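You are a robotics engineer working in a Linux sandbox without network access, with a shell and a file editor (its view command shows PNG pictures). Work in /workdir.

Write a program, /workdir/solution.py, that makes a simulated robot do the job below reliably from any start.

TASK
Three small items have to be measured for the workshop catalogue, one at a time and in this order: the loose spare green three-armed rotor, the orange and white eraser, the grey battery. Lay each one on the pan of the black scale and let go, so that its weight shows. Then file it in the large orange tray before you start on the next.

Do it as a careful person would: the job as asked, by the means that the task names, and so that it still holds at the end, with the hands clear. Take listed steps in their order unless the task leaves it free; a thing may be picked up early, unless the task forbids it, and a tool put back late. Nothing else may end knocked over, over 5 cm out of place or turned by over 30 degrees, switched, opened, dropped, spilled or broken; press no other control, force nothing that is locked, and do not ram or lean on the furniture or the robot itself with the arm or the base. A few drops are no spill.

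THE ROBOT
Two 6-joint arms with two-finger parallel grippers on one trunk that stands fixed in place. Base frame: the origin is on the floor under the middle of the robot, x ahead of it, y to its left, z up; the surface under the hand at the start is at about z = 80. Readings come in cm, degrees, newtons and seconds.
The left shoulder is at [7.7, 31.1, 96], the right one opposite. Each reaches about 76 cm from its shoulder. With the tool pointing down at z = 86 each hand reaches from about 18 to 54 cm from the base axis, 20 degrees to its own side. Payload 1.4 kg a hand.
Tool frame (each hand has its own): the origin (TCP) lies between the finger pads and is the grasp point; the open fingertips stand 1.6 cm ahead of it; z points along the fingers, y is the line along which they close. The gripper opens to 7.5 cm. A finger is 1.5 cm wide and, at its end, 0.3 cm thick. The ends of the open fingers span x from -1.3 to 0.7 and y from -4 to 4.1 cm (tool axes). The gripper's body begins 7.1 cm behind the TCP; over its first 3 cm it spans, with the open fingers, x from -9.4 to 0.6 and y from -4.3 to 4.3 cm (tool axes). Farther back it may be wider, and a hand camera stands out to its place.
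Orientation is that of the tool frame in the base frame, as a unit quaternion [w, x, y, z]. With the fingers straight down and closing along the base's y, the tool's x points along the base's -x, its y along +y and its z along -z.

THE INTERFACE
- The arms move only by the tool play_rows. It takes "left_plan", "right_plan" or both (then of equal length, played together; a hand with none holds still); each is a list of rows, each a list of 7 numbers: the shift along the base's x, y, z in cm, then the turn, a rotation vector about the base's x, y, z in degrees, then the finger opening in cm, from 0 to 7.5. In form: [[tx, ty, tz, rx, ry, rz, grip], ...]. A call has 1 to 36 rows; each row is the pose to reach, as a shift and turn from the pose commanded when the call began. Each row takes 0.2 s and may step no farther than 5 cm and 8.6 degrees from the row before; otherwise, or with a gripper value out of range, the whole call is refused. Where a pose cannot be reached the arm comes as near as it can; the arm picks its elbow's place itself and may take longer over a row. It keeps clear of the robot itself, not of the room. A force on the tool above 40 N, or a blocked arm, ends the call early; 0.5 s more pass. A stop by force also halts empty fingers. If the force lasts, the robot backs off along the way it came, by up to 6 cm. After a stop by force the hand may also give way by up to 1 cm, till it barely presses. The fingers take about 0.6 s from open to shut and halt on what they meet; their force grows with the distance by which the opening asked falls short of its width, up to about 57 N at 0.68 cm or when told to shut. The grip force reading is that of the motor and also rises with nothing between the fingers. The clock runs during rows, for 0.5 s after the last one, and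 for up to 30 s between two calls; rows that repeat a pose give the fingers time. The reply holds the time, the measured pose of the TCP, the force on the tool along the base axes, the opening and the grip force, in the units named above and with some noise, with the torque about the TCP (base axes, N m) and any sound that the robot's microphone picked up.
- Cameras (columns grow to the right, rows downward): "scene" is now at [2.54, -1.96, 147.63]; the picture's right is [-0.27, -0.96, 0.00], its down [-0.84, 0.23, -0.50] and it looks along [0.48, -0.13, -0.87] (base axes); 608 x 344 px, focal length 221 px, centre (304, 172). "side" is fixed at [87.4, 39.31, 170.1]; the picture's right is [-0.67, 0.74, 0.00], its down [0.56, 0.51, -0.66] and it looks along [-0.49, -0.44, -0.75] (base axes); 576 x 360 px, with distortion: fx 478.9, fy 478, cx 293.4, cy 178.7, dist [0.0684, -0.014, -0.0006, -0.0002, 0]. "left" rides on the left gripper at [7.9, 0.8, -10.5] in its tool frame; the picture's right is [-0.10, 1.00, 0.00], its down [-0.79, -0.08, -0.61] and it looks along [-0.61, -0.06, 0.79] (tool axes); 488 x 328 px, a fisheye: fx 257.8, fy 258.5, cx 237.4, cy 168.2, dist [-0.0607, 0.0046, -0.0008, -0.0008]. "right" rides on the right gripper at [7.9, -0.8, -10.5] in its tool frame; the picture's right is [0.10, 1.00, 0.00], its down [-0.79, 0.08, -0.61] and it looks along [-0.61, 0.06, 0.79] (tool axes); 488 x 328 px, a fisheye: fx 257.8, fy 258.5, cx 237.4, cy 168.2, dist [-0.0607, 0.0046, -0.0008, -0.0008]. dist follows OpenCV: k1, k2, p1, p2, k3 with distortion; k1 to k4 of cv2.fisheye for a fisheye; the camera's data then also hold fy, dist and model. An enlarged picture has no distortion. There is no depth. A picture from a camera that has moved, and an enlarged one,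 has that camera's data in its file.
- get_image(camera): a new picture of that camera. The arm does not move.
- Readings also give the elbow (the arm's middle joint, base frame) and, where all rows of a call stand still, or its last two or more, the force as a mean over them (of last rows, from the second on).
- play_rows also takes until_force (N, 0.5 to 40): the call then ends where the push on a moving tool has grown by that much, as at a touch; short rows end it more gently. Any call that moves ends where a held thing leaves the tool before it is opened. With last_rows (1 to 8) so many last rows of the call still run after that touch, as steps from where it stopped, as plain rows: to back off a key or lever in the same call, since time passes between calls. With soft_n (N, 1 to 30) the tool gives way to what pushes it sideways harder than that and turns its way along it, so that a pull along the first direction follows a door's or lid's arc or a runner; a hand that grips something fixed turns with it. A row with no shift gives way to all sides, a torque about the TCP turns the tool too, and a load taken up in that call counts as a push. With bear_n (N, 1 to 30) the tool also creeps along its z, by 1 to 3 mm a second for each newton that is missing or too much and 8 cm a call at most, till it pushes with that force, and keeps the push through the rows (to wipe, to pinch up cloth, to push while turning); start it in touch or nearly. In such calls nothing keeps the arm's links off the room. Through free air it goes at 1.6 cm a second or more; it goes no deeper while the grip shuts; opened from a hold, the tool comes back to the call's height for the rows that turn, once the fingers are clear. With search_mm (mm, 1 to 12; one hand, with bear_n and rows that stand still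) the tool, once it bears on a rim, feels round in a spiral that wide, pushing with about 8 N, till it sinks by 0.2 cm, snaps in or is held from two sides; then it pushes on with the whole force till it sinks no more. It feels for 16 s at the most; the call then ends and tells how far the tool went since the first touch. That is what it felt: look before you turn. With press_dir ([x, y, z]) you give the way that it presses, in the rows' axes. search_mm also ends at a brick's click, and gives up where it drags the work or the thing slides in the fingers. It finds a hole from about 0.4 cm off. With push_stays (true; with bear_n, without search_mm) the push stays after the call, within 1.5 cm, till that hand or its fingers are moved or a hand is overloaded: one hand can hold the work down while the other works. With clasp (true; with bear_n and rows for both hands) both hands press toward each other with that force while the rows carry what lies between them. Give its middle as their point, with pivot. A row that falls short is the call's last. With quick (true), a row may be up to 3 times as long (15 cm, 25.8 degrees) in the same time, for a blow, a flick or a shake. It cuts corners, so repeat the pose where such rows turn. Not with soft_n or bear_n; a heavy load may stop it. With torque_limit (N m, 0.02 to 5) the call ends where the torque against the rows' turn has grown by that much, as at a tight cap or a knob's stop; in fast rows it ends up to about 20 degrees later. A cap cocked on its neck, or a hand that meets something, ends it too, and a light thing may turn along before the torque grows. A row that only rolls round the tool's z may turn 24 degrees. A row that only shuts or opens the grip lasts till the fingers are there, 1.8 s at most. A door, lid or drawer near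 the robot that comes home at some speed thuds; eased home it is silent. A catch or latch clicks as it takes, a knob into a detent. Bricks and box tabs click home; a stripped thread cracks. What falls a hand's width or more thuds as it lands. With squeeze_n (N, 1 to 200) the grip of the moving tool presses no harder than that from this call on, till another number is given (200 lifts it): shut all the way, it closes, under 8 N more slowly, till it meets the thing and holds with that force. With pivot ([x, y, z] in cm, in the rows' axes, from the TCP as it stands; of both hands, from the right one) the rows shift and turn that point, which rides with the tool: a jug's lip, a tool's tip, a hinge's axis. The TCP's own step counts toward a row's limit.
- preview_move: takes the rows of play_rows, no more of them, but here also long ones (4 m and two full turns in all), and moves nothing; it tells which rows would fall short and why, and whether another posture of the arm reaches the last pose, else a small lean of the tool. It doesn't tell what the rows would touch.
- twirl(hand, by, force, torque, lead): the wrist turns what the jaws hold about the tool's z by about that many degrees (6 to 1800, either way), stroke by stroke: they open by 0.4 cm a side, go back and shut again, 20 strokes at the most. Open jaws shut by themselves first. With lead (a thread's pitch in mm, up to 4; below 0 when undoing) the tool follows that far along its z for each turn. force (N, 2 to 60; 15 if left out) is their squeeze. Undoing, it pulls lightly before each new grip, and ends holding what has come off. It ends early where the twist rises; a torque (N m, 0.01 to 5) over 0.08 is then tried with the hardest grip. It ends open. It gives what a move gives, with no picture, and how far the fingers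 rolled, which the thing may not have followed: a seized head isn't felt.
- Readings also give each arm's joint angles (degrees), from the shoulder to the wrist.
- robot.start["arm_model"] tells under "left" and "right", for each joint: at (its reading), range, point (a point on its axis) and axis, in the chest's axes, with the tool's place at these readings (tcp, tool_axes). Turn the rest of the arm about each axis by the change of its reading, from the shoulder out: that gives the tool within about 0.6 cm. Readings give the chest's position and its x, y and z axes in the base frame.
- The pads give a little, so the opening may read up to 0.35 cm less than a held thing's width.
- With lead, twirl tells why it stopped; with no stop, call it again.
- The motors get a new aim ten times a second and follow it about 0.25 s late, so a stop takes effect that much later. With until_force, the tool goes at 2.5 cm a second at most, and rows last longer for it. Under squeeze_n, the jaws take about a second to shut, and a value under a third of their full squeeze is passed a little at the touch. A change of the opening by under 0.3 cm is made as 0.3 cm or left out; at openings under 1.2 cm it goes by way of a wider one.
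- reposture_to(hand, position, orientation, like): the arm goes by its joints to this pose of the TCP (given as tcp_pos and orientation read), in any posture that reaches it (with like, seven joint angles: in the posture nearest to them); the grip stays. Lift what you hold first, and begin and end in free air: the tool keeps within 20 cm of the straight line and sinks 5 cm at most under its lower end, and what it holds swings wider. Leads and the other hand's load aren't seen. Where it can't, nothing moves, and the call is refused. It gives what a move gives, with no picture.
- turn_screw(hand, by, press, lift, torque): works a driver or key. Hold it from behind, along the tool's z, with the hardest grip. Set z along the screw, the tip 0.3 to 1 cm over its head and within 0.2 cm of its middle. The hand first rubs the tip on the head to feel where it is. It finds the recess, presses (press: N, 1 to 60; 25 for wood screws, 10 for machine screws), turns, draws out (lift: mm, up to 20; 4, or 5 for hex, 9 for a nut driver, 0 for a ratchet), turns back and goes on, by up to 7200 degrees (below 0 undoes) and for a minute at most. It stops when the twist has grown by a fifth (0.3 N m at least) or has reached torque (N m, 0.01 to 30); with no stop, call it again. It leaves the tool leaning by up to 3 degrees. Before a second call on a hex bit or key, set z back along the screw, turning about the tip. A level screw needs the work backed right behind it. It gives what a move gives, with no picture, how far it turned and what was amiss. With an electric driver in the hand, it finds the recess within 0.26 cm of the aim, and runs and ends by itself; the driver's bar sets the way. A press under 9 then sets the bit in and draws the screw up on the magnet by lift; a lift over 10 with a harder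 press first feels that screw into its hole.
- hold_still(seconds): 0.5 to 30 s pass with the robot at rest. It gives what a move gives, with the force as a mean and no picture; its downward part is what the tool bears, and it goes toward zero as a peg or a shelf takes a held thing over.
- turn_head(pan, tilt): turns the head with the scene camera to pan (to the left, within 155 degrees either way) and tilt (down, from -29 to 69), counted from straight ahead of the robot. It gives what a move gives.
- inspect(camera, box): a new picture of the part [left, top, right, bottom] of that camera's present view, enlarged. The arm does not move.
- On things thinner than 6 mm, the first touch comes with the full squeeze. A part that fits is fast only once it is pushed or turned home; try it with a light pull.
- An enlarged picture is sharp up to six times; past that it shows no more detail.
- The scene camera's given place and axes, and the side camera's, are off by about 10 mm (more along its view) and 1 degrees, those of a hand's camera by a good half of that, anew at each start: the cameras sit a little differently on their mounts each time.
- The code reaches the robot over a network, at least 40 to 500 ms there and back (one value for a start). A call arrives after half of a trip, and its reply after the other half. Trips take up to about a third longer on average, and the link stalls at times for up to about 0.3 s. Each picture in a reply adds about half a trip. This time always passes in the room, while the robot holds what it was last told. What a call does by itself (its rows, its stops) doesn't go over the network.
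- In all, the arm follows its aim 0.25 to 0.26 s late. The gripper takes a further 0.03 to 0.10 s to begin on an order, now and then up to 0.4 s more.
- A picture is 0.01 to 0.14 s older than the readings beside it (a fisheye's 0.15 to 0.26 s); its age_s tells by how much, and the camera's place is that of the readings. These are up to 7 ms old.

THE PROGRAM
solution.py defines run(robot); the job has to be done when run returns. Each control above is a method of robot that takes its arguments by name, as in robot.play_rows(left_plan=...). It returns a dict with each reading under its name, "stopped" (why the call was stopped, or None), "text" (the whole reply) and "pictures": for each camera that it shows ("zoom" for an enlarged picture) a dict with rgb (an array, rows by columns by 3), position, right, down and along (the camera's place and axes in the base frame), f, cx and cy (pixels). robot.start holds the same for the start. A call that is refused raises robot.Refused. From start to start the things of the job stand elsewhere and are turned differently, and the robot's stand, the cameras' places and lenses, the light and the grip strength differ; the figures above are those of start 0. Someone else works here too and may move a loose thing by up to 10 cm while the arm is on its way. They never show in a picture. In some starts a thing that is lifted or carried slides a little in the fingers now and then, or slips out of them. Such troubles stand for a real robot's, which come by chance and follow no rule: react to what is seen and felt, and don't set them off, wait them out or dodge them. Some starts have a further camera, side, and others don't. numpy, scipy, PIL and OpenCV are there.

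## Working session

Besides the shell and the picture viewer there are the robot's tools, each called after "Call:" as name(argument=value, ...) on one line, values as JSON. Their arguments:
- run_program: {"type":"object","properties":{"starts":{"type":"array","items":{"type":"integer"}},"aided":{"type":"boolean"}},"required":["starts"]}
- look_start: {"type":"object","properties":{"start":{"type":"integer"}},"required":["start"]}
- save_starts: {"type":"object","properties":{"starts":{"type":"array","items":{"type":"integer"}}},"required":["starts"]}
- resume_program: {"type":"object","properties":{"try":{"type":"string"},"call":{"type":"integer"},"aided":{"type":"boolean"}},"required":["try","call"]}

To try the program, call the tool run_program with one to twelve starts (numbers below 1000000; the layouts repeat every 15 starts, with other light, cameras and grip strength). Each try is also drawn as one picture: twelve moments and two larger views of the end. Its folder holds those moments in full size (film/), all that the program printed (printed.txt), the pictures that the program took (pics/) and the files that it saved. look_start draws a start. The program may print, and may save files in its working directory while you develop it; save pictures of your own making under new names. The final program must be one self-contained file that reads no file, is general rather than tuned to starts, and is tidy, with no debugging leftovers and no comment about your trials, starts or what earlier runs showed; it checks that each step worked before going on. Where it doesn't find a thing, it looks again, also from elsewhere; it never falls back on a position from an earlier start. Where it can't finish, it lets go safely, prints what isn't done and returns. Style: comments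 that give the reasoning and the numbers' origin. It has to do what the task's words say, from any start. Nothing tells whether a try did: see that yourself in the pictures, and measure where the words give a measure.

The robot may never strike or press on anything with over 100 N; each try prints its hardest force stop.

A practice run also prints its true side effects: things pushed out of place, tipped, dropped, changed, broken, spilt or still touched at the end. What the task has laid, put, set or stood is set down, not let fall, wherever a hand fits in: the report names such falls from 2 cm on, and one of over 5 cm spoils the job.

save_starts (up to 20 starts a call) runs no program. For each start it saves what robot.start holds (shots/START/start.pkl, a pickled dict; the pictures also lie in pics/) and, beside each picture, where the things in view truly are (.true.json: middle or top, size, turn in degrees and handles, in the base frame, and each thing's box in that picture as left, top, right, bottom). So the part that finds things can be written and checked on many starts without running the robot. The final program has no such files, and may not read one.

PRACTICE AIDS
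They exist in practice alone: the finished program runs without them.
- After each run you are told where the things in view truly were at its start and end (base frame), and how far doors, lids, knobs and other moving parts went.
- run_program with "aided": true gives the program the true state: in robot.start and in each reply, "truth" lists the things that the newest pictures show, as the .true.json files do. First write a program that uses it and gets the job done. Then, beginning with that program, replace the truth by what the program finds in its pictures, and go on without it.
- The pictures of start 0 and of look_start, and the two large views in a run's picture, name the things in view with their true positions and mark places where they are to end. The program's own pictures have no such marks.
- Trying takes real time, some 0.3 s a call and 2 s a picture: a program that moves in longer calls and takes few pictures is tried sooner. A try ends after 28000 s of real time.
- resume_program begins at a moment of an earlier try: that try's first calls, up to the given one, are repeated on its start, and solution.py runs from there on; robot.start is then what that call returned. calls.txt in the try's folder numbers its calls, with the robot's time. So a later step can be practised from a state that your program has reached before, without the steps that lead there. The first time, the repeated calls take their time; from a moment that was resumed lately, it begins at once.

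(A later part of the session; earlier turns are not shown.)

```bash
cd /workdir; cat > summ.py <<'E'
import json,pickle,glob,sys,os
for n in map(int,sys.argv[1:]):
    s=pickle.load(open(f'shots/{n}/start.pkl','rb'))
    th={}
    for f in glob.glob(f'shots/{n}/pics/*.true.json'):
        for t in json.load(open(f))['things']:
            if 'centre' in t: th[t['name']]=t
    print('==',n,list(s['pictures']),s['left_tcp_pos'],s['right_tcp_pos'],s['head pan, tilt'],s['chest position'],s['pictures']['scene']['position'],s['pictures']['scene']['f'])
    for k,t in th.items():
        if 'size' in t: print('   ',k,t['centre'],t['size'],t['yaw'],t['tilt'],t['foot_top_z'])
E
python3 summ.py 0 1 2 3 4 5 6 7 8 9 10 11 12 13 14 15 16
```

```text
== 0 ['scene', 'right', 'left', 'side'] [26.38, 46.45, 97.19] [31.64, -10.98, 97.5] [-15.4, 60.1] [-0.01, -0.01, 95.99] [  2.54  -1.96 147.63] 220.6
    spare printed rotor without magnets [53.2, 11.9, 80.5] [6.0, 6.8, 0.9] -97.0 0 [80.0, 80.9]
    eraser [34.3, 11.1, 80.6] [6.2, 2.2, 1.2] 98.0 0 [80.0, 81.2]
    grey battery [34.7, 18.5, 80.5] [4.4, 1.0, 1.0] 41.0 0 [80.0, 81.0]
    bench scale [45.5, -6.1, 80.9] [17.0, 22.0, 1.8] -90.0 0 [80.0, 81.8]
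    orange block tray [49.5, -35.0, 80.8] [20.0, 14.0, 1.6] -133.0 0 [80.0, 81.6]
    pencil [57.8, 49.5, 80.4] [17.2, 0.8, 0.8] -85.0 0 [80.0, 80.8]
    blue ball [64.3, 4.4, 81.1] [1.3, 1.3, 1.3] -90.0 0 [80.5, 81.8]
    green ball [63.8, 6.9, 81.1] [1.3, 1.3, 1.3] -90.0 0 [80.5, 81.8]
    start tile [70.0, -7.0, 82.5] [5.9, 6.0, 1.9] -90.0 0 [81.5, 83.4]
    medium rail [70.0, -16.0, 81.8] [13.4, 1.6, 0.6] -90.0 4 [81.0, 82.6]
    wooden ball dish [65.5, 5.9, 81.1] [10.1, 9.8, 2.2] -90.0 0 [80.0, 82.2]
    riser block [70.0, -7.0, 80.6] [4.5, 4.5, 1.3] -150.0 0 [80.0, 81.3]
== 1 ['scene', 'right', 'left', 'side'] [25.14, 47.75, 100.48] [30.9, -12.75, 97.46] [-12.5, 53.2] [-0.02, -0.02, 96.0] [  3.5   -1.8  148.59] 248.1
    spare printed rotor without magnets [50.5, 24.5, 80.5] [6.0, 6.8, 0.9] -8.0 0 [80.0, 80.9]
    eraser [53.3, 12.5, 80.6] [6.2, 2.2, 1.2] 143.0 0 [80.0, 81.2]
    grey battery [35.9, 14.3, 80.5] [4.4, 1.0, 1.0] 79.0 0 [80.0, 81.0]
    bench scale [45.5, -6.0, 80.9] [17.0, 22.0, 1.8] -90.0 0 [80.0, 81.8]
    orange block tray [50.0, -28.5, 80.8] [20.0, 14.0, 1.6] 159.0 0 [80.0, 81.6]
    pencil [57.8, 49.5, 80.4] [17.2, 0.8, 0.8] -85.0 0 [80.0, 80.8]
    blue ball [64.3, 4.5, 81.1] [1.3, 1.3, 1.3] -90.0 0 [80.5, 81.8]
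    green ball [63.8, 7.0, 81.1] [1.3, 1.3, 1.3] -90.0 0 [80.5, 81.8]
    medium rail [70.0, -16.0, 81.8] [13.4, 1.6, 0.6] -90.0 4 [81.0, 82.6]
    start tile [70.0, -7.0, 82.5] [5.9, 6.0, 1.9] -90.0 0 [81.5, 83.4]
    wooden ball dish [65.5, 6.0, 81.1] [10.1, 9.8, 2.2] -90.0 0 [80.0, 82.2]
== 2 ['scene', 'right', 'left', 'side'] [31.37, 11.81, 97.49] [30.16, -14.25, 97.44] [-40.0, 68.8] [0.01, -0.02, 96.0] [ 1.0000e-01 -3.9500e+00  1.4661e+02] 207.2
    spare printed rotor without magnets [41.9, 16.7, 80.5] [6.0, 6.8, 0.9] -21.0 0 [80.0, 80.9]
    eraser [32.2, 6.3, 80.6] [6.2, 2.2, 1.2] -81.0 0 [80.0, 81.2]
    grey battery [24.7, 13.8, 80.5] [4.4, 1.0, 1.0] 83.0 0 [80.0, 81.0]
    bench scale [35.5, -10.7, 80.9] [17.0, 22.0, 1.8] -90.0 0 [80.0, 81.8]
    orange battery [55.8, 16.6, 80.7] [4.4, 1.0, 1.0] -98.0 0 [80.2, 81.2]
    yellow battery tray [54.5, 14.3, 80.5] [11.0, 7.0, 1.0] -84.0 0 [80.0, 81.0]
    wooden ball dish [55.5, 1.3, 81.1] [10.1, 9.8, 2.2] -90.0 0 [80.0, 82.2]
    start tile [60.0, -12.0, 82.5] [5.9, 6.0, 1.9] -90.0 0 [81.5, 83.4]
    riser block [60.0, -12.0, 80.6] [4.5, 4.5, 1.3] -150.0 0 [80.0, 81.3]
    medium rail [60.0, -21.0, 81.8] [13.4, 1.6, 0.6] -90.0 4 [81.0, 82.6]
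== 3 ['scene', 'right', 'left', 'side'] [33.49, 25.24, 97.45] [27.23, -2.4, 97.4] [8.0, 55.9] [0.01, 0.01, 96.0] [  3.28   1.11 148.2 ] 230.9
    spare printed rotor without magnets [38.5, 23.1, 80.5] [6.0, 6.8, 0.9] -26.0 0 [80.0, 80.9]
    eraser [31.2, 22.0, 80.6] [6.2, 2.2, 1.2] -90.0 0 [80.0, 81.2]
    grey battery [29.4, 33.0, 80.5] [4.4, 1.0, 1.0] -110.0 0 [80.0, 81.0]
    bench scale [37.2, 5.0, 80.9] [17.0, 22.0, 1.8] -90.0 0 [80.0, 81.8]
    orange battery [57.5, 32.3, 80.7] [4.4, 1.0, 1.0] -98.0 0 [80.2, 81.2]
    green ball [55.5, 18.0, 81.1] [1.3, 1.3, 1.3] -90.0 0 [80.5, 81.8]
    yellow battery tray [56.2, 30.0, 80.5] [11.0, 7.0, 1.0] -84.0 0 [80.0, 81.0]
    blue ball [56.0, 15.5, 81.1] [1.3, 1.3, 1.3] -90.0 0 [80.5, 81.8]
    wooden ball dish [57.2, 17.0, 81.1] [10.1, 9.8, 2.2] -90.0 0 [80.0, 82.2]
    orange block tray [41.1, -29.0, 80.8] [20.0, 14.0, 1.6] -105.0 0 [80.0, 81.6]
    battery tester [68.2, 26.7, 80.8] [6.6, 4.7, 1.6] -82.0 0 [80.0, 81.6]
    pencil [52.8, 54.5, 80.4] [17.2, 0.8, 0.8] -85.0 0 [80.0, 80.8]
== 4 ['scene', 'right', 'left', 'side'] [31.53, 23.68, 100.87] [27.1, -3.97, 97.43] [-14.9, 67.5] [0.01, -0.01, 95.98] [  1.51  -1.63 146.75] 239.9
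    spare printed rotor without magnets [44.4, 24.1, 80.5] [6.0, 6.8, 0.9] 6.0 0 [80.0, 80.9]
    eraser [33.5, 28.0, 80.6] [6.2, 2.2, 1.2] -102.0 0 [80.0, 81.2]
    grey battery [30.9, 36.3, 80.5] [4.4, 1.0, 1.0] 34.0 0 [80.0, 81.0]
    bench scale [40.5, 4.0, 80.9] [17.0, 22.0, 1.8] -90.0 0 [80.0, 81.8]
    orange battery [60.8, 31.3, 80.7] [4.4, 1.0, 1.0] -98.0 0 [80.2, 81.2]
    orange block tray [46.5, -27.4, 80.8] [20.0, 14.0, 1.6] 32.0 0 [80.0, 81.6]
    green ball [58.8, 17.0, 81.1] [1.3, 1.3, 1.3] -90.0 0 [80.5, 81.8]
    yellow battery tray [59.5, 29.0, 80.5] [11.0, 7.0, 1.0] -84.0 0 [80.0, 81.0]
    blue ball [59.3, 14.5, 81.1] [1.3, 1.3, 1.3] -90.0 0 [80.5, 81.8]
    wooden ball dish [60.5, 16.0, 81.1] [10.1, 9.8, 2.2] -90.0 0 [80.0, 82.2]
    silver ball [61.4, 17.4, 81.1] [1.3, 1.3, 1.3] -90.0 0 [80.5, 81.8]
    red ball [61.9, 14.7, 81.1] [1.3, 1.3, 1.3] -90.0 0 [80.5, 81.8]
== 5 ['scene', 'right', 'left', 'side'] [31.95, 23.25, 97.43] [25.75, -8.72, 100.43] [-2.4, 52.2] [-0.02, 0.01, 96.0] [  3.81  -0.36 148.73] 280.5
    spare printed rotor without magnets [49.1, 17.6, 80.5] [6.0, 6.8, 0.9] 120.0 0 [80.0, 80.9]
    eraser [39.2, 12.9, 80.6] [6.2, 2.2, 1.2] 124.0 0 [80.0, 81.2]
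    grey battery [40.8, 29.3, 80.5] [4.4, 1.0, 1.0] 126.0 0 [80.0, 81.0]
    bench scale [46.3, 0.0, 80.9] [17.0, 22.0, 1.8] -90.0 0 [80.0, 81.8]
    orange block tray [44.8, -27.0, 80.8] [20.0, 14.0, 1.6] -56.0 0 [80.0, 81.6]
    orange battery [66.6, 27.3, 80.7] [4.4, 1.0, 1.0] -98.0 0 [80.2, 81.2]
    yellow battery tray [65.3, 25.0, 80.5] [11.0, 7.0, 1.0] -84.0 0 [80.0, 81.0]
    pencil [52.8, 49.5, 80.4] [17.2, 0.8, 0.8] -85.0 0 [80.0, 80.8]
    wooden ball dish [66.3, 12.0, 81.1] [10.1, 9.8, 2.2] -90.0 0 [80.0, 82.2]
    start tile [65.0, -7.0, 82.5] [5.9, 6.0, 1.9] -90.0 0 [81.5, 83.4]
    riser block [65.0, -7.0, 80.6] [4.5, 4.5, 1.3] -150.0 0 [80.0, 81.3]
== 6 ['scene', 'right', 'left', 'side'] [30.41, 13.4, 97.5] [26.42, -6.95, 101.21] [-3.7, 56.4] [0.01, -0.0, 96.01] [  3.28  -0.51 148.13] 231.1
    spare printed rotor without magnets [41.9, 17.3, 80.5] [6.0, 6.8, 0.9] -100.0 0 [80.0, 80.9]
    eraser [26.2, 18.4, 80.6] [6.2, 2.2, 1.2] -92.0 0 [80.0, 81.2]
    grey battery [34.0, 24.5, 80.5] [4.4, 1.0, 1.0] 133.0 0 [80.0, 81.0]
    bench scale [35.5, -6.2, 80.9] [17.0, 22.0, 1.8] -90.0 0 [80.0, 81.8]
    orange battery [55.8, 21.1, 80.7] [4.4, 1.0, 1.0] -98.0 0 [80.2, 81.2]
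    green ball [53.8, 6.8, 81.1] [1.3, 1.3, 1.3] -90.0 0 [80.5, 81.8]
    yellow battery tray [54.5, 18.8, 80.5] [11.0, 7.0, 1.0] -84.0 0 [80.0, 81.0]
    blue ball [54.3, 4.3, 81.1] [1.3, 1.3, 1.3] -90.0 0 [80.5, 81.8]
    wooden ball dish [55.5, 5.8, 81.1] [10.1, 9.8, 2.2] -90.0 0 [80.0, 82.2]
    silver ball [56.4, 7.2, 81.1] [1.3, 1.3, 1.3] -90.0 0 [80.5, 81.8]
    red ball [56.9, 4.5, 81.1] [1.3, 1.3, 1.3] -90.0 0 [80.5, 81.8]
== 7 ['scene', 'right', 'left', 'side'] [33.65, 20.57, 97.43] [26.02, -8.02, 100.51] [-2.8, 62.6] [0.02, 0.0, 96.0] [  2.45  -0.34 147.32] 219.7
    spare printed rotor without magnets [53.2, 18.5, 80.5] [6.0, 6.8, 0.9] -49.0 0 [80.0, 80.9]
    eraser [42.3, 15.5, 80.6] [6.2, 2.2, 1.2] -53.0 0 [80.0, 81.2]
    grey battery [34.9, 17.9, 80.5] [4.4, 1.0, 1.0] 0.0 0 [80.0, 81.0]
    bench scale [45.5, 1.8, 80.9] [17.0, 22.0, 1.8] -90.0 0 [80.0, 81.8]
    orange battery [65.8, 29.1, 80.7] [4.4, 1.0, 1.0] -98.0 0 [80.2, 81.2]
    green ball [63.8, 14.8, 81.1] [1.3, 1.3, 1.3] -90.0 0 [80.5, 81.8]
    blue ball [64.3, 12.3, 81.1] [1.3, 1.3, 1.3] -90.0 0 [80.5, 81.8]
    yellow battery tray [64.5, 26.8, 80.5] [11.0, 7.0, 1.0] -84.0 0 [80.0, 81.0]
    wooden ball dish [65.5, 13.8, 81.1] [10.1, 9.8, 2.2] -90.0 0 [80.0, 82.2]
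    silver ball [66.4, 15.2, 81.1] [1.3, 1.3, 1.3] -90.0 0 [80.5, 81.8]
    red ball [66.9, 12.5, 81.1] [1.3, 1.3, 1.3] -90.0 0 [80.5, 81.8]
    orange block tray [54.9, -23.8, 80.8] [20.0, 14.0, 1.6] 2.0 0 [80.0, 81.6]
== 8 ['scene', 'right', 'left', 'side'] [32.62, 22.06, 97.41] [26.11, -7.38, 97.48] [-1.8, 55.7] [-0.01, 0.01, 96.02] [  3.38  -0.26 148.22] 260.9
    spare printed rotor without magnets [37.4, 30.7, 80.5] [6.0, 6.8, 0.9] -42.0 0 [80.0, 80.9]
    eraser [39.1, 11.9, 80.6] [6.2, 2.2, 1.2] 160.0 0 [80.0, 81.2]
    grey battery [48.9, 19.3, 80.5] [4.4, 1.0, 1.0] -105.0 0 [80.0, 81.0]
    bench scale [38.0, 0.0, 80.9] [17.0, 22.0, 1.8] -90.0 0 [80.0, 81.8]
    orange battery [58.3, 27.3, 80.7] [4.4, 1.0, 1.0] -98.0 0 [80.2, 81.2]
    yellow battery tray [57.0, 25.0, 80.5] [11.0, 7.0, 1.0] -84.0 0 [80.0, 81.0]
    green ball [56.3, 13.0, 81.1] [1.3, 1.3, 1.3] -90.0 0 [80.5, 81.8]
    blue ball [56.8, 10.5, 81.1] [1.3, 1.3, 1.3] -90.0 0 [80.5, 81.8]
    wooden ball dish [58.0, 12.0, 81.1] [10.1, 9.8, 2.2] -90.0 0 [80.0, 82.2]
    silver ball [58.9, 13.4, 81.1] [1.3, 1.3, 1.3] -90.0 0 [80.5, 81.8]
    red ball [59.4, 10.7, 81.1] [1.3, 1.3, 1.3] -90.0 0 [80.5, 81.8]
    orange block tray [44.7, -33.5, 80.8] [20.0, 14.0, 1.6] -137.0 0 [80.0, 81.6]
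== 9 ['scene', 'right', 'left', 'side'] [29.49, 26.06, 99.57] [26.93, -5.03, 97.46] [7.5, 59.6] [-0.01, -0.0, 96.0] [  2.81   0.98 147.7 ] 225.5
    spare printed rotor without magnets [46.4, 23.9, 80.5] [6.0, 6.8, 0.9] 131.0 0 [80.0, 80.9]
    eraser [31.9, 22.1, 80.6] [6.2, 2.2, 1.2] 140.0 0 [80.0, 81.2]
    grey battery [36.0, 31.7, 80.5] [4.4, 1.0, 1.0] 152.0 0 [80.0, 81.0]
    bench scale [40.5, 3.3, 80.9] [17.0, 22.0, 1.8] -90.0 0 [80.0, 81.8]
    orange battery [60.8, 30.6, 80.7] [4.4, 1.0, 1.0] -98.0 0 [80.2, 81.2]
    orange block tray [46.5, -29.7, 80.8] [20.0, 14.0, 1.6] 120.0 0 [80.0, 81.6]
    yellow battery tray [59.5, 28.3, 80.5] [11.0, 7.0, 1.0] -84.0 0 [80.0, 81.0]
    green ball [58.8, 16.3, 81.1] [1.3, 1.3, 1.3] -90.0 0 [80.5, 81.8]
    blue ball [59.3, 13.8, 81.1] [1.3, 1.3, 1.3] -90.0 0 [80.5, 81.8]
    wooden ball dish [60.5, 15.3, 81.1] [10.1, 9.8, 2.2] -90.0 0 [80.0, 82.2]
    silver ball [61.4, 16.7, 81.1] [1.3, 1.3, 1.3] -90.0 0 [80.5, 81.8]
    pencil [52.8, 49.5, 80.4] [17.2, 0.8, 0.8] -85.0 0 [80.0, 80.8]
== 10 ['scene', 'right', 'left', 'side'] [21.27, 51.2, 97.35] [26.67, -6.32, 97.51] [1.5, 59.2] [0.01, -0.01, 96.0] [  2.93   0.19 147.74] 250.1
    spare printed rotor without magnets [49.7, 27.2, 80.5] [6.0, 6.8, 0.9] -68.0 0 [80.0, 80.9]
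    eraser [34.3, 20.0, 80.6] [6.2, 2.2, 1.2] -102.0 0 [80.0, 81.2]
    grey battery [35.2, 36.5, 80.5] [4.4, 1.0, 1.0] -96.0 0 [80.0, 81.0]
    bench scale [40.5, 4.7, 80.9] [17.0, 22.0, 1.8] -90.0 0 [80.0, 81.8]
    orange block tray [48.5, -30.2, 80.8] [20.0, 14.0, 1.6] -102.0 0 [80.0, 81.6]
    pencil [52.8, 49.5, 80.4] [17.2, 0.8, 0.8] -85.0 0 [80.0, 80.8]
    start tile [65.0, -7.0, 82.5] [5.9, 6.0, 1.9] -90.0 0 [81.5, 83.4]
    riser block [65.0, -7.0, 80.6] [4.5, 4.5, 1.3] -150.0 0 [80.0, 81.3]
    medium rail [65.0, -16.0, 81.8] [13.4, 1.6, 0.6] -90.0 4 [81.0, 82.6]
    orange battery [57.7, 32.0, 80.7] [4.4, 1.0, 1.0] -86.0 0 [80.2, 81.2]
    ball lift [65.0, -25.1, 85.6] [6.1, 6.8, 11.2] -90.0 0 [80.0, 91.2]
    wooden ball dish [60.5, 16.7, 81.1] [10.1, 9.8, 2.2] -90.0 0 [80.0, 82.2]
== 11 ['scene', 'right', 'left', 'side'] [31.11, 24.15, 102.55] [27.27, -2.34, 97.46] [-15.9, 61.9] [0.01, 0.01, 96.02] [  2.28  -1.96 147.41] 234.9
    spare printed rotor without magnets [36.8, 26.6, 80.5] [6.0, 6.8, 0.9] 85.0 0 [80.0, 80.9]
    eraser [35.4, 13.8, 80.6] [6.2, 2.2, 1.2] 166.0 0 [80.0, 81.2]
    grey battery [46.3, 26.5, 80.5] [4.4, 1.0, 1.0] 9.0 0 [80.0, 81.0]
    bench scale [38.7, 0.0, 80.9] [17.0, 22.0, 1.8] -90.0 0 [80.0, 81.8]
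    orange block tray [36.0, -23.4, 80.8] [20.0, 14.0, 1.6] 140.0 0 [80.0, 81.6]
    orange battery [59.0, 27.3, 80.7] [4.4, 1.0, 1.0] -98.0 0 [80.2, 81.2]
    yellow battery tray [57.7, 25.0, 80.5] [11.0, 7.0, 1.0] -84.0 0 [80.0, 81.0]
    green ball [57.0, 13.0, 81.1] [1.3, 1.3, 1.3] -90.0 0 [80.5, 81.8]
    start tile [60.0, -7.0, 82.5] [5.9, 6.0, 1.9] -90.0 0 [81.5, 83.4]
    riser block [60.0, -7.0, 80.6] [4.5, 4.5, 1.3] -150.0 0 [80.0, 81.3]
    blue ball [57.5, 10.5, 81.1] [1.3, 1.3, 1.3] -90.0 0 [80.5, 81.8]
== 12 ['scene', 'right', 'left', 'side'] [27.59, 28.15, 102.98] [27.28, -0.84, 97.48] [-1.9, 58.1] [-0.01, -0.0, 95.98] [  3.08  -0.26 147.9 ] 279.4
    spare printed rotor without magnets [45.1, 25.6, 80.5] [6.0, 6.8, 0.9] -5.0 0 [80.0, 80.9]
    eraser [36.0, 23.9, 80.6] [6.2, 2.2, 1.2] 33.0 0 [80.0, 81.2]
    grey battery [39.2, 38.3, 80.5] [4.4, 1.0, 1.0] 100.0 0 [80.0, 81.0]
    bench scale [43.3, 0.0, 80.9] [17.0, 22.0, 1.8] -90.0 0 [80.0, 81.8]
    orange block tray [32.3, -19.3, 80.8] [20.0, 14.0, 1.6] 7.0 0 [80.0, 81.6]
    start tile [60.0, -7.0, 82.5] [5.9, 6.0, 1.9] -90.0 0 [81.5, 83.4]
    riser block [60.0, -7.0, 80.6] [4.5, 4.5, 1.3] -150.0 0 [80.0, 81.3]
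    pencil [47.8, 49.5, 80.4] [17.2, 0.8, 0.8] -85.0 0 [80.0, 80.8]
    medium rail [60.0, -16.0, 81.8] [13.4, 1.6, 0.6] -90.0 4 [81.0, 82.6]
    orange battery [60.5, 27.3, 80.7] [4.4, 1.0, 1.0] -86.0 0 [80.2, 81.2]
    blue ball [62.1, 10.5, 81.1] [1.3, 1.3, 1.3] -90.0 0 [80.5, 81.8]
    green ball [61.6, 13.0, 81.1] [1.3, 1.3, 1.3] -90.0 0 [80.5, 81.8]
== 13 ['scene', 'right', 'left', 'side'] [33.21, 21.4, 97.45] [26.71, -5.92, 97.45] [4.8, 53.7] [-0.01, 0.01, 95.99] [  3.61   0.69 148.51] 233.5
    spare printed rotor without magnets [47.2, 20.2, 80.5] [6.0, 6.8, 0.9] 97.0 0 [80.0, 80.9]
    eraser [34.6, 14.8, 80.6] [6.2, 2.2, 1.2] -123.0 0 [80.0, 81.2]
    grey battery [33.2, 25.7, 80.5] [4.4, 1.0, 1.0] -54.0 0 [80.0, 81.0]
    bench scale [37.7, 0.0, 80.9] [17.0, 22.0, 1.8] -90.0 0 [80.0, 81.8]
    orange battery [58.0, 27.3, 80.7] [4.4, 1.0, 1.0] -98.0 0 [80.2, 81.2]
    green ball [56.0, 13.0, 81.1] [1.3, 1.3, 1.3] -90.0 0 [80.5, 81.8]
    yellow battery tray [56.7, 25.0, 80.5] [11.0, 7.0, 1.0] -84.0 0 [80.0, 81.0]
    blue ball [56.5, 10.5, 81.1] [1.3, 1.3, 1.3] -90.0 0 [80.5, 81.8]
    wooden ball dish [57.7, 12.0, 81.1] [10.1, 9.8, 2.2] -90.0 0 [80.0, 82.2]
    silver ball [58.6, 13.4, 81.1] [1.3, 1.3, 1.3] -90.0 0 [80.5, 81.8]
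    red ball [59.1, 10.7, 81.1] [1.3, 1.3, 1.3] -90.0 0 [80.5, 81.8]
    orange block tray [44.5, -27.9, 80.8] [20.0, 14.0, 1.6] 92.0 0 [80.0, 81.6]
== 14 ['scene', 'right', 'left', 'side'] [30.99, 24.3, 97.4] [26.76, -5.69, 97.43] [16.5, 68.8] [0.0, 0.01, 95.99] [  1.28   1.74 146.61] 215.0
    spare printed rotor without magnets [45.5, 18.4, 80.5] [6.0, 6.8, 0.9] -158.0 0 [80.0, 80.9]
    eraser [37.8, 16.6, 80.6] [6.2, 2.2, 1.2] -83.0 0 [80.0, 81.2]
    grey battery [35.2, 26.9, 80.5] [4.4, 1.0, 1.0] 109.0 0 [80.0, 81.0]
    bench scale [45.5, 0.7, 80.9] [17.0, 22.0, 1.8] -90.0 0 [80.0, 81.8]
    orange block tray [48.5, -17.6, 80.8] [20.0, 14.0, 1.6] -172.0 0 [80.0, 81.6]
    orange battery [65.8, 28.0, 80.7] [4.4, 1.0, 1.0] -98.0 0 [80.2, 81.2]
    yellow battery tray [64.5, 25.7, 80.5] [11.0, 7.0, 1.0] -84.0 0 [80.0, 81.0]
    green ball [63.8, 13.7, 81.1] [1.3, 1.3, 1.3] -90.0 0 [80.5, 81.8]
    blue ball [64.3, 11.2, 81.1] [1.3, 1.3, 1.3] -90.0 0 [80.5, 81.8]
    wooden ball dish [65.5, 12.7, 81.1] [10.1, 9.8, 2.2] -90.0 0 [80.0, 82.2]
    silver ball [66.4, 14.1, 81.1] [1.3, 1.3, 1.3] -90.0 0 [80.5, 81.8]
    red ball [66.9, 11.4, 81.1] [1.3, 1.3, 1.3] -90.0 0 [80.5, 81.8]
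== 15 ['scene', 'right', 'left', 'side'] [26.16, 46.26, 97.24] [31.26, -11.89, 97.48] [-19.4, 58.5] [-0.02, 0.01, 95.98] [  2.6   -2.53 147.85] 283.7
    spare printed rotor without magnets [53.2, 11.9, 80.5] [6.0, 6.8, 0.9] -97.0 0 [80.0, 80.9]
    eraser [34.3, 11.1, 80.6] [6.2, 2.2, 1.2] 98.0 0 [80.0, 81.2]
    grey battery [34.7, 18.5, 80.5] [4.4, 1.0, 1.0] 41.0 0 [80.0, 81.0]
    bench scale [45.5, -6.1, 80.9] [17.0, 22.0, 1.8] -90.0 0 [80.0, 81.8]
    orange block tray [49.5, -35.0, 80.8] [20.0, 14.0, 1.6] -133.0 0 [80.0, 81.6]
    pencil [57.8, 49.5, 80.4] [17.2, 0.8, 0.8] -85.0 0 [80.0, 80.8]
    blue ball [64.3, 4.4, 81.1] [1.3, 1.3, 1.3] -90.0 0 [80.5, 81.8]
    green ball [63.8, 6.9, 81.1] [1.3, 1.3, 1.3] -90.0 0 [80.5, 81.8]
    medium rail [70.0, -16.0, 81.8] [13.4, 1.6, 0.6] -90.0 4 [81.0, 82.6]
    start tile [70.0, -7.0, 82.5] [5.9, 6.0, 1.9] -90.0 0 [81.5, 83.4]
    wooden ball dish [65.5, 5.9, 81.1] [10.1, 9.8, 2.2] -90.0 0 [80.0, 82.2]
== 16 ['scene', 'right', 'left', 'side'] [25.16, 47.79, 99.34] [26.44, -6.96, 97.46] [-20.1, 64.4] [-0.01, 0.0, 96.01] [  1.78  -2.34 147.1 ] 238.3
    spare printed rotor without magnets [50.5, 24.5, 80.5] [6.0, 6.8, 0.9] -8.0 0 [80.0, 80.9]
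    eraser [53.3, 12.5, 80.6] [6.2, 2.2, 1.2] 143.0 0 [80.0, 81.2]
    grey battery [35.9, 14.3, 80.5] [4.4, 1.0, 1.0] 79.0 0 [80.0, 81.0]
    bench scale [45.5, -6.0, 80.9] [17.0, 22.0, 1.8] -90.0 0 [80.0, 81.8]
    orange block tray [50.0, -28.5, 80.8] [20.0, 14.0, 1.6] 159.0 0 [80.0, 81.6]
    pencil [57.8, 49.5, 80.4] [17.2, 0.8, 0.8] -85.0 0 [80.0, 80.8]
    blue ball [64.3, 4.5, 81.1] [1.3, 1.3, 1.3] -90.0 0 [80.5, 81.8]
    green ball [63.8, 7.0, 81.1] [1.3, 1.3, 1.3] -90.0 0 [80.5, 81.8]
    wooden ball dish [65.5, 6.0, 81.1] [10.1, 9.8, 2.2] -90.0 0 [80.0, 82.2]
```

```bash
cd /workdir; mkdir -p v; python3 -c "
import pickle,numpy as np,cv2
for g in range(4):
    ims=[]
    for n in range(g*4,g*4+4):
        s=pickle.load(open(f'shots/{n}/start.pkl','rb'))
        im=s['pictures']['scene']['rgb'][:,:,::-1].copy()
        im=cv2.resize(im,None,fx=1.5,fy=1.5,interpolation=cv2.INTER_CUBIC)
        cv2.putText(im,str(n),(5,25),0,1,(0,0,255),2)
        ims.append(im)
    print([i.shape for i in ims])
    cv2.imwrite(f'v/scenes{g}.png',np.vstack([np.hstack(ims[:2]),np.hstack(ims[2:])]))
"
```

```text
[(516, 912, 3), (516, 912, 3), (516, 912, 3), (516, 912, 3)]
[(516, 912, 3), (516, 912, 3), (516, 912, 3), (516, 912, 3)]
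[(516, 912, 3), (516, 912, 3), (516, 912, 3), (516, 912, 3)]
[(516, 912, 3), (516, 912, 3), (516, 912, 3), (516, 912, 3)]
```

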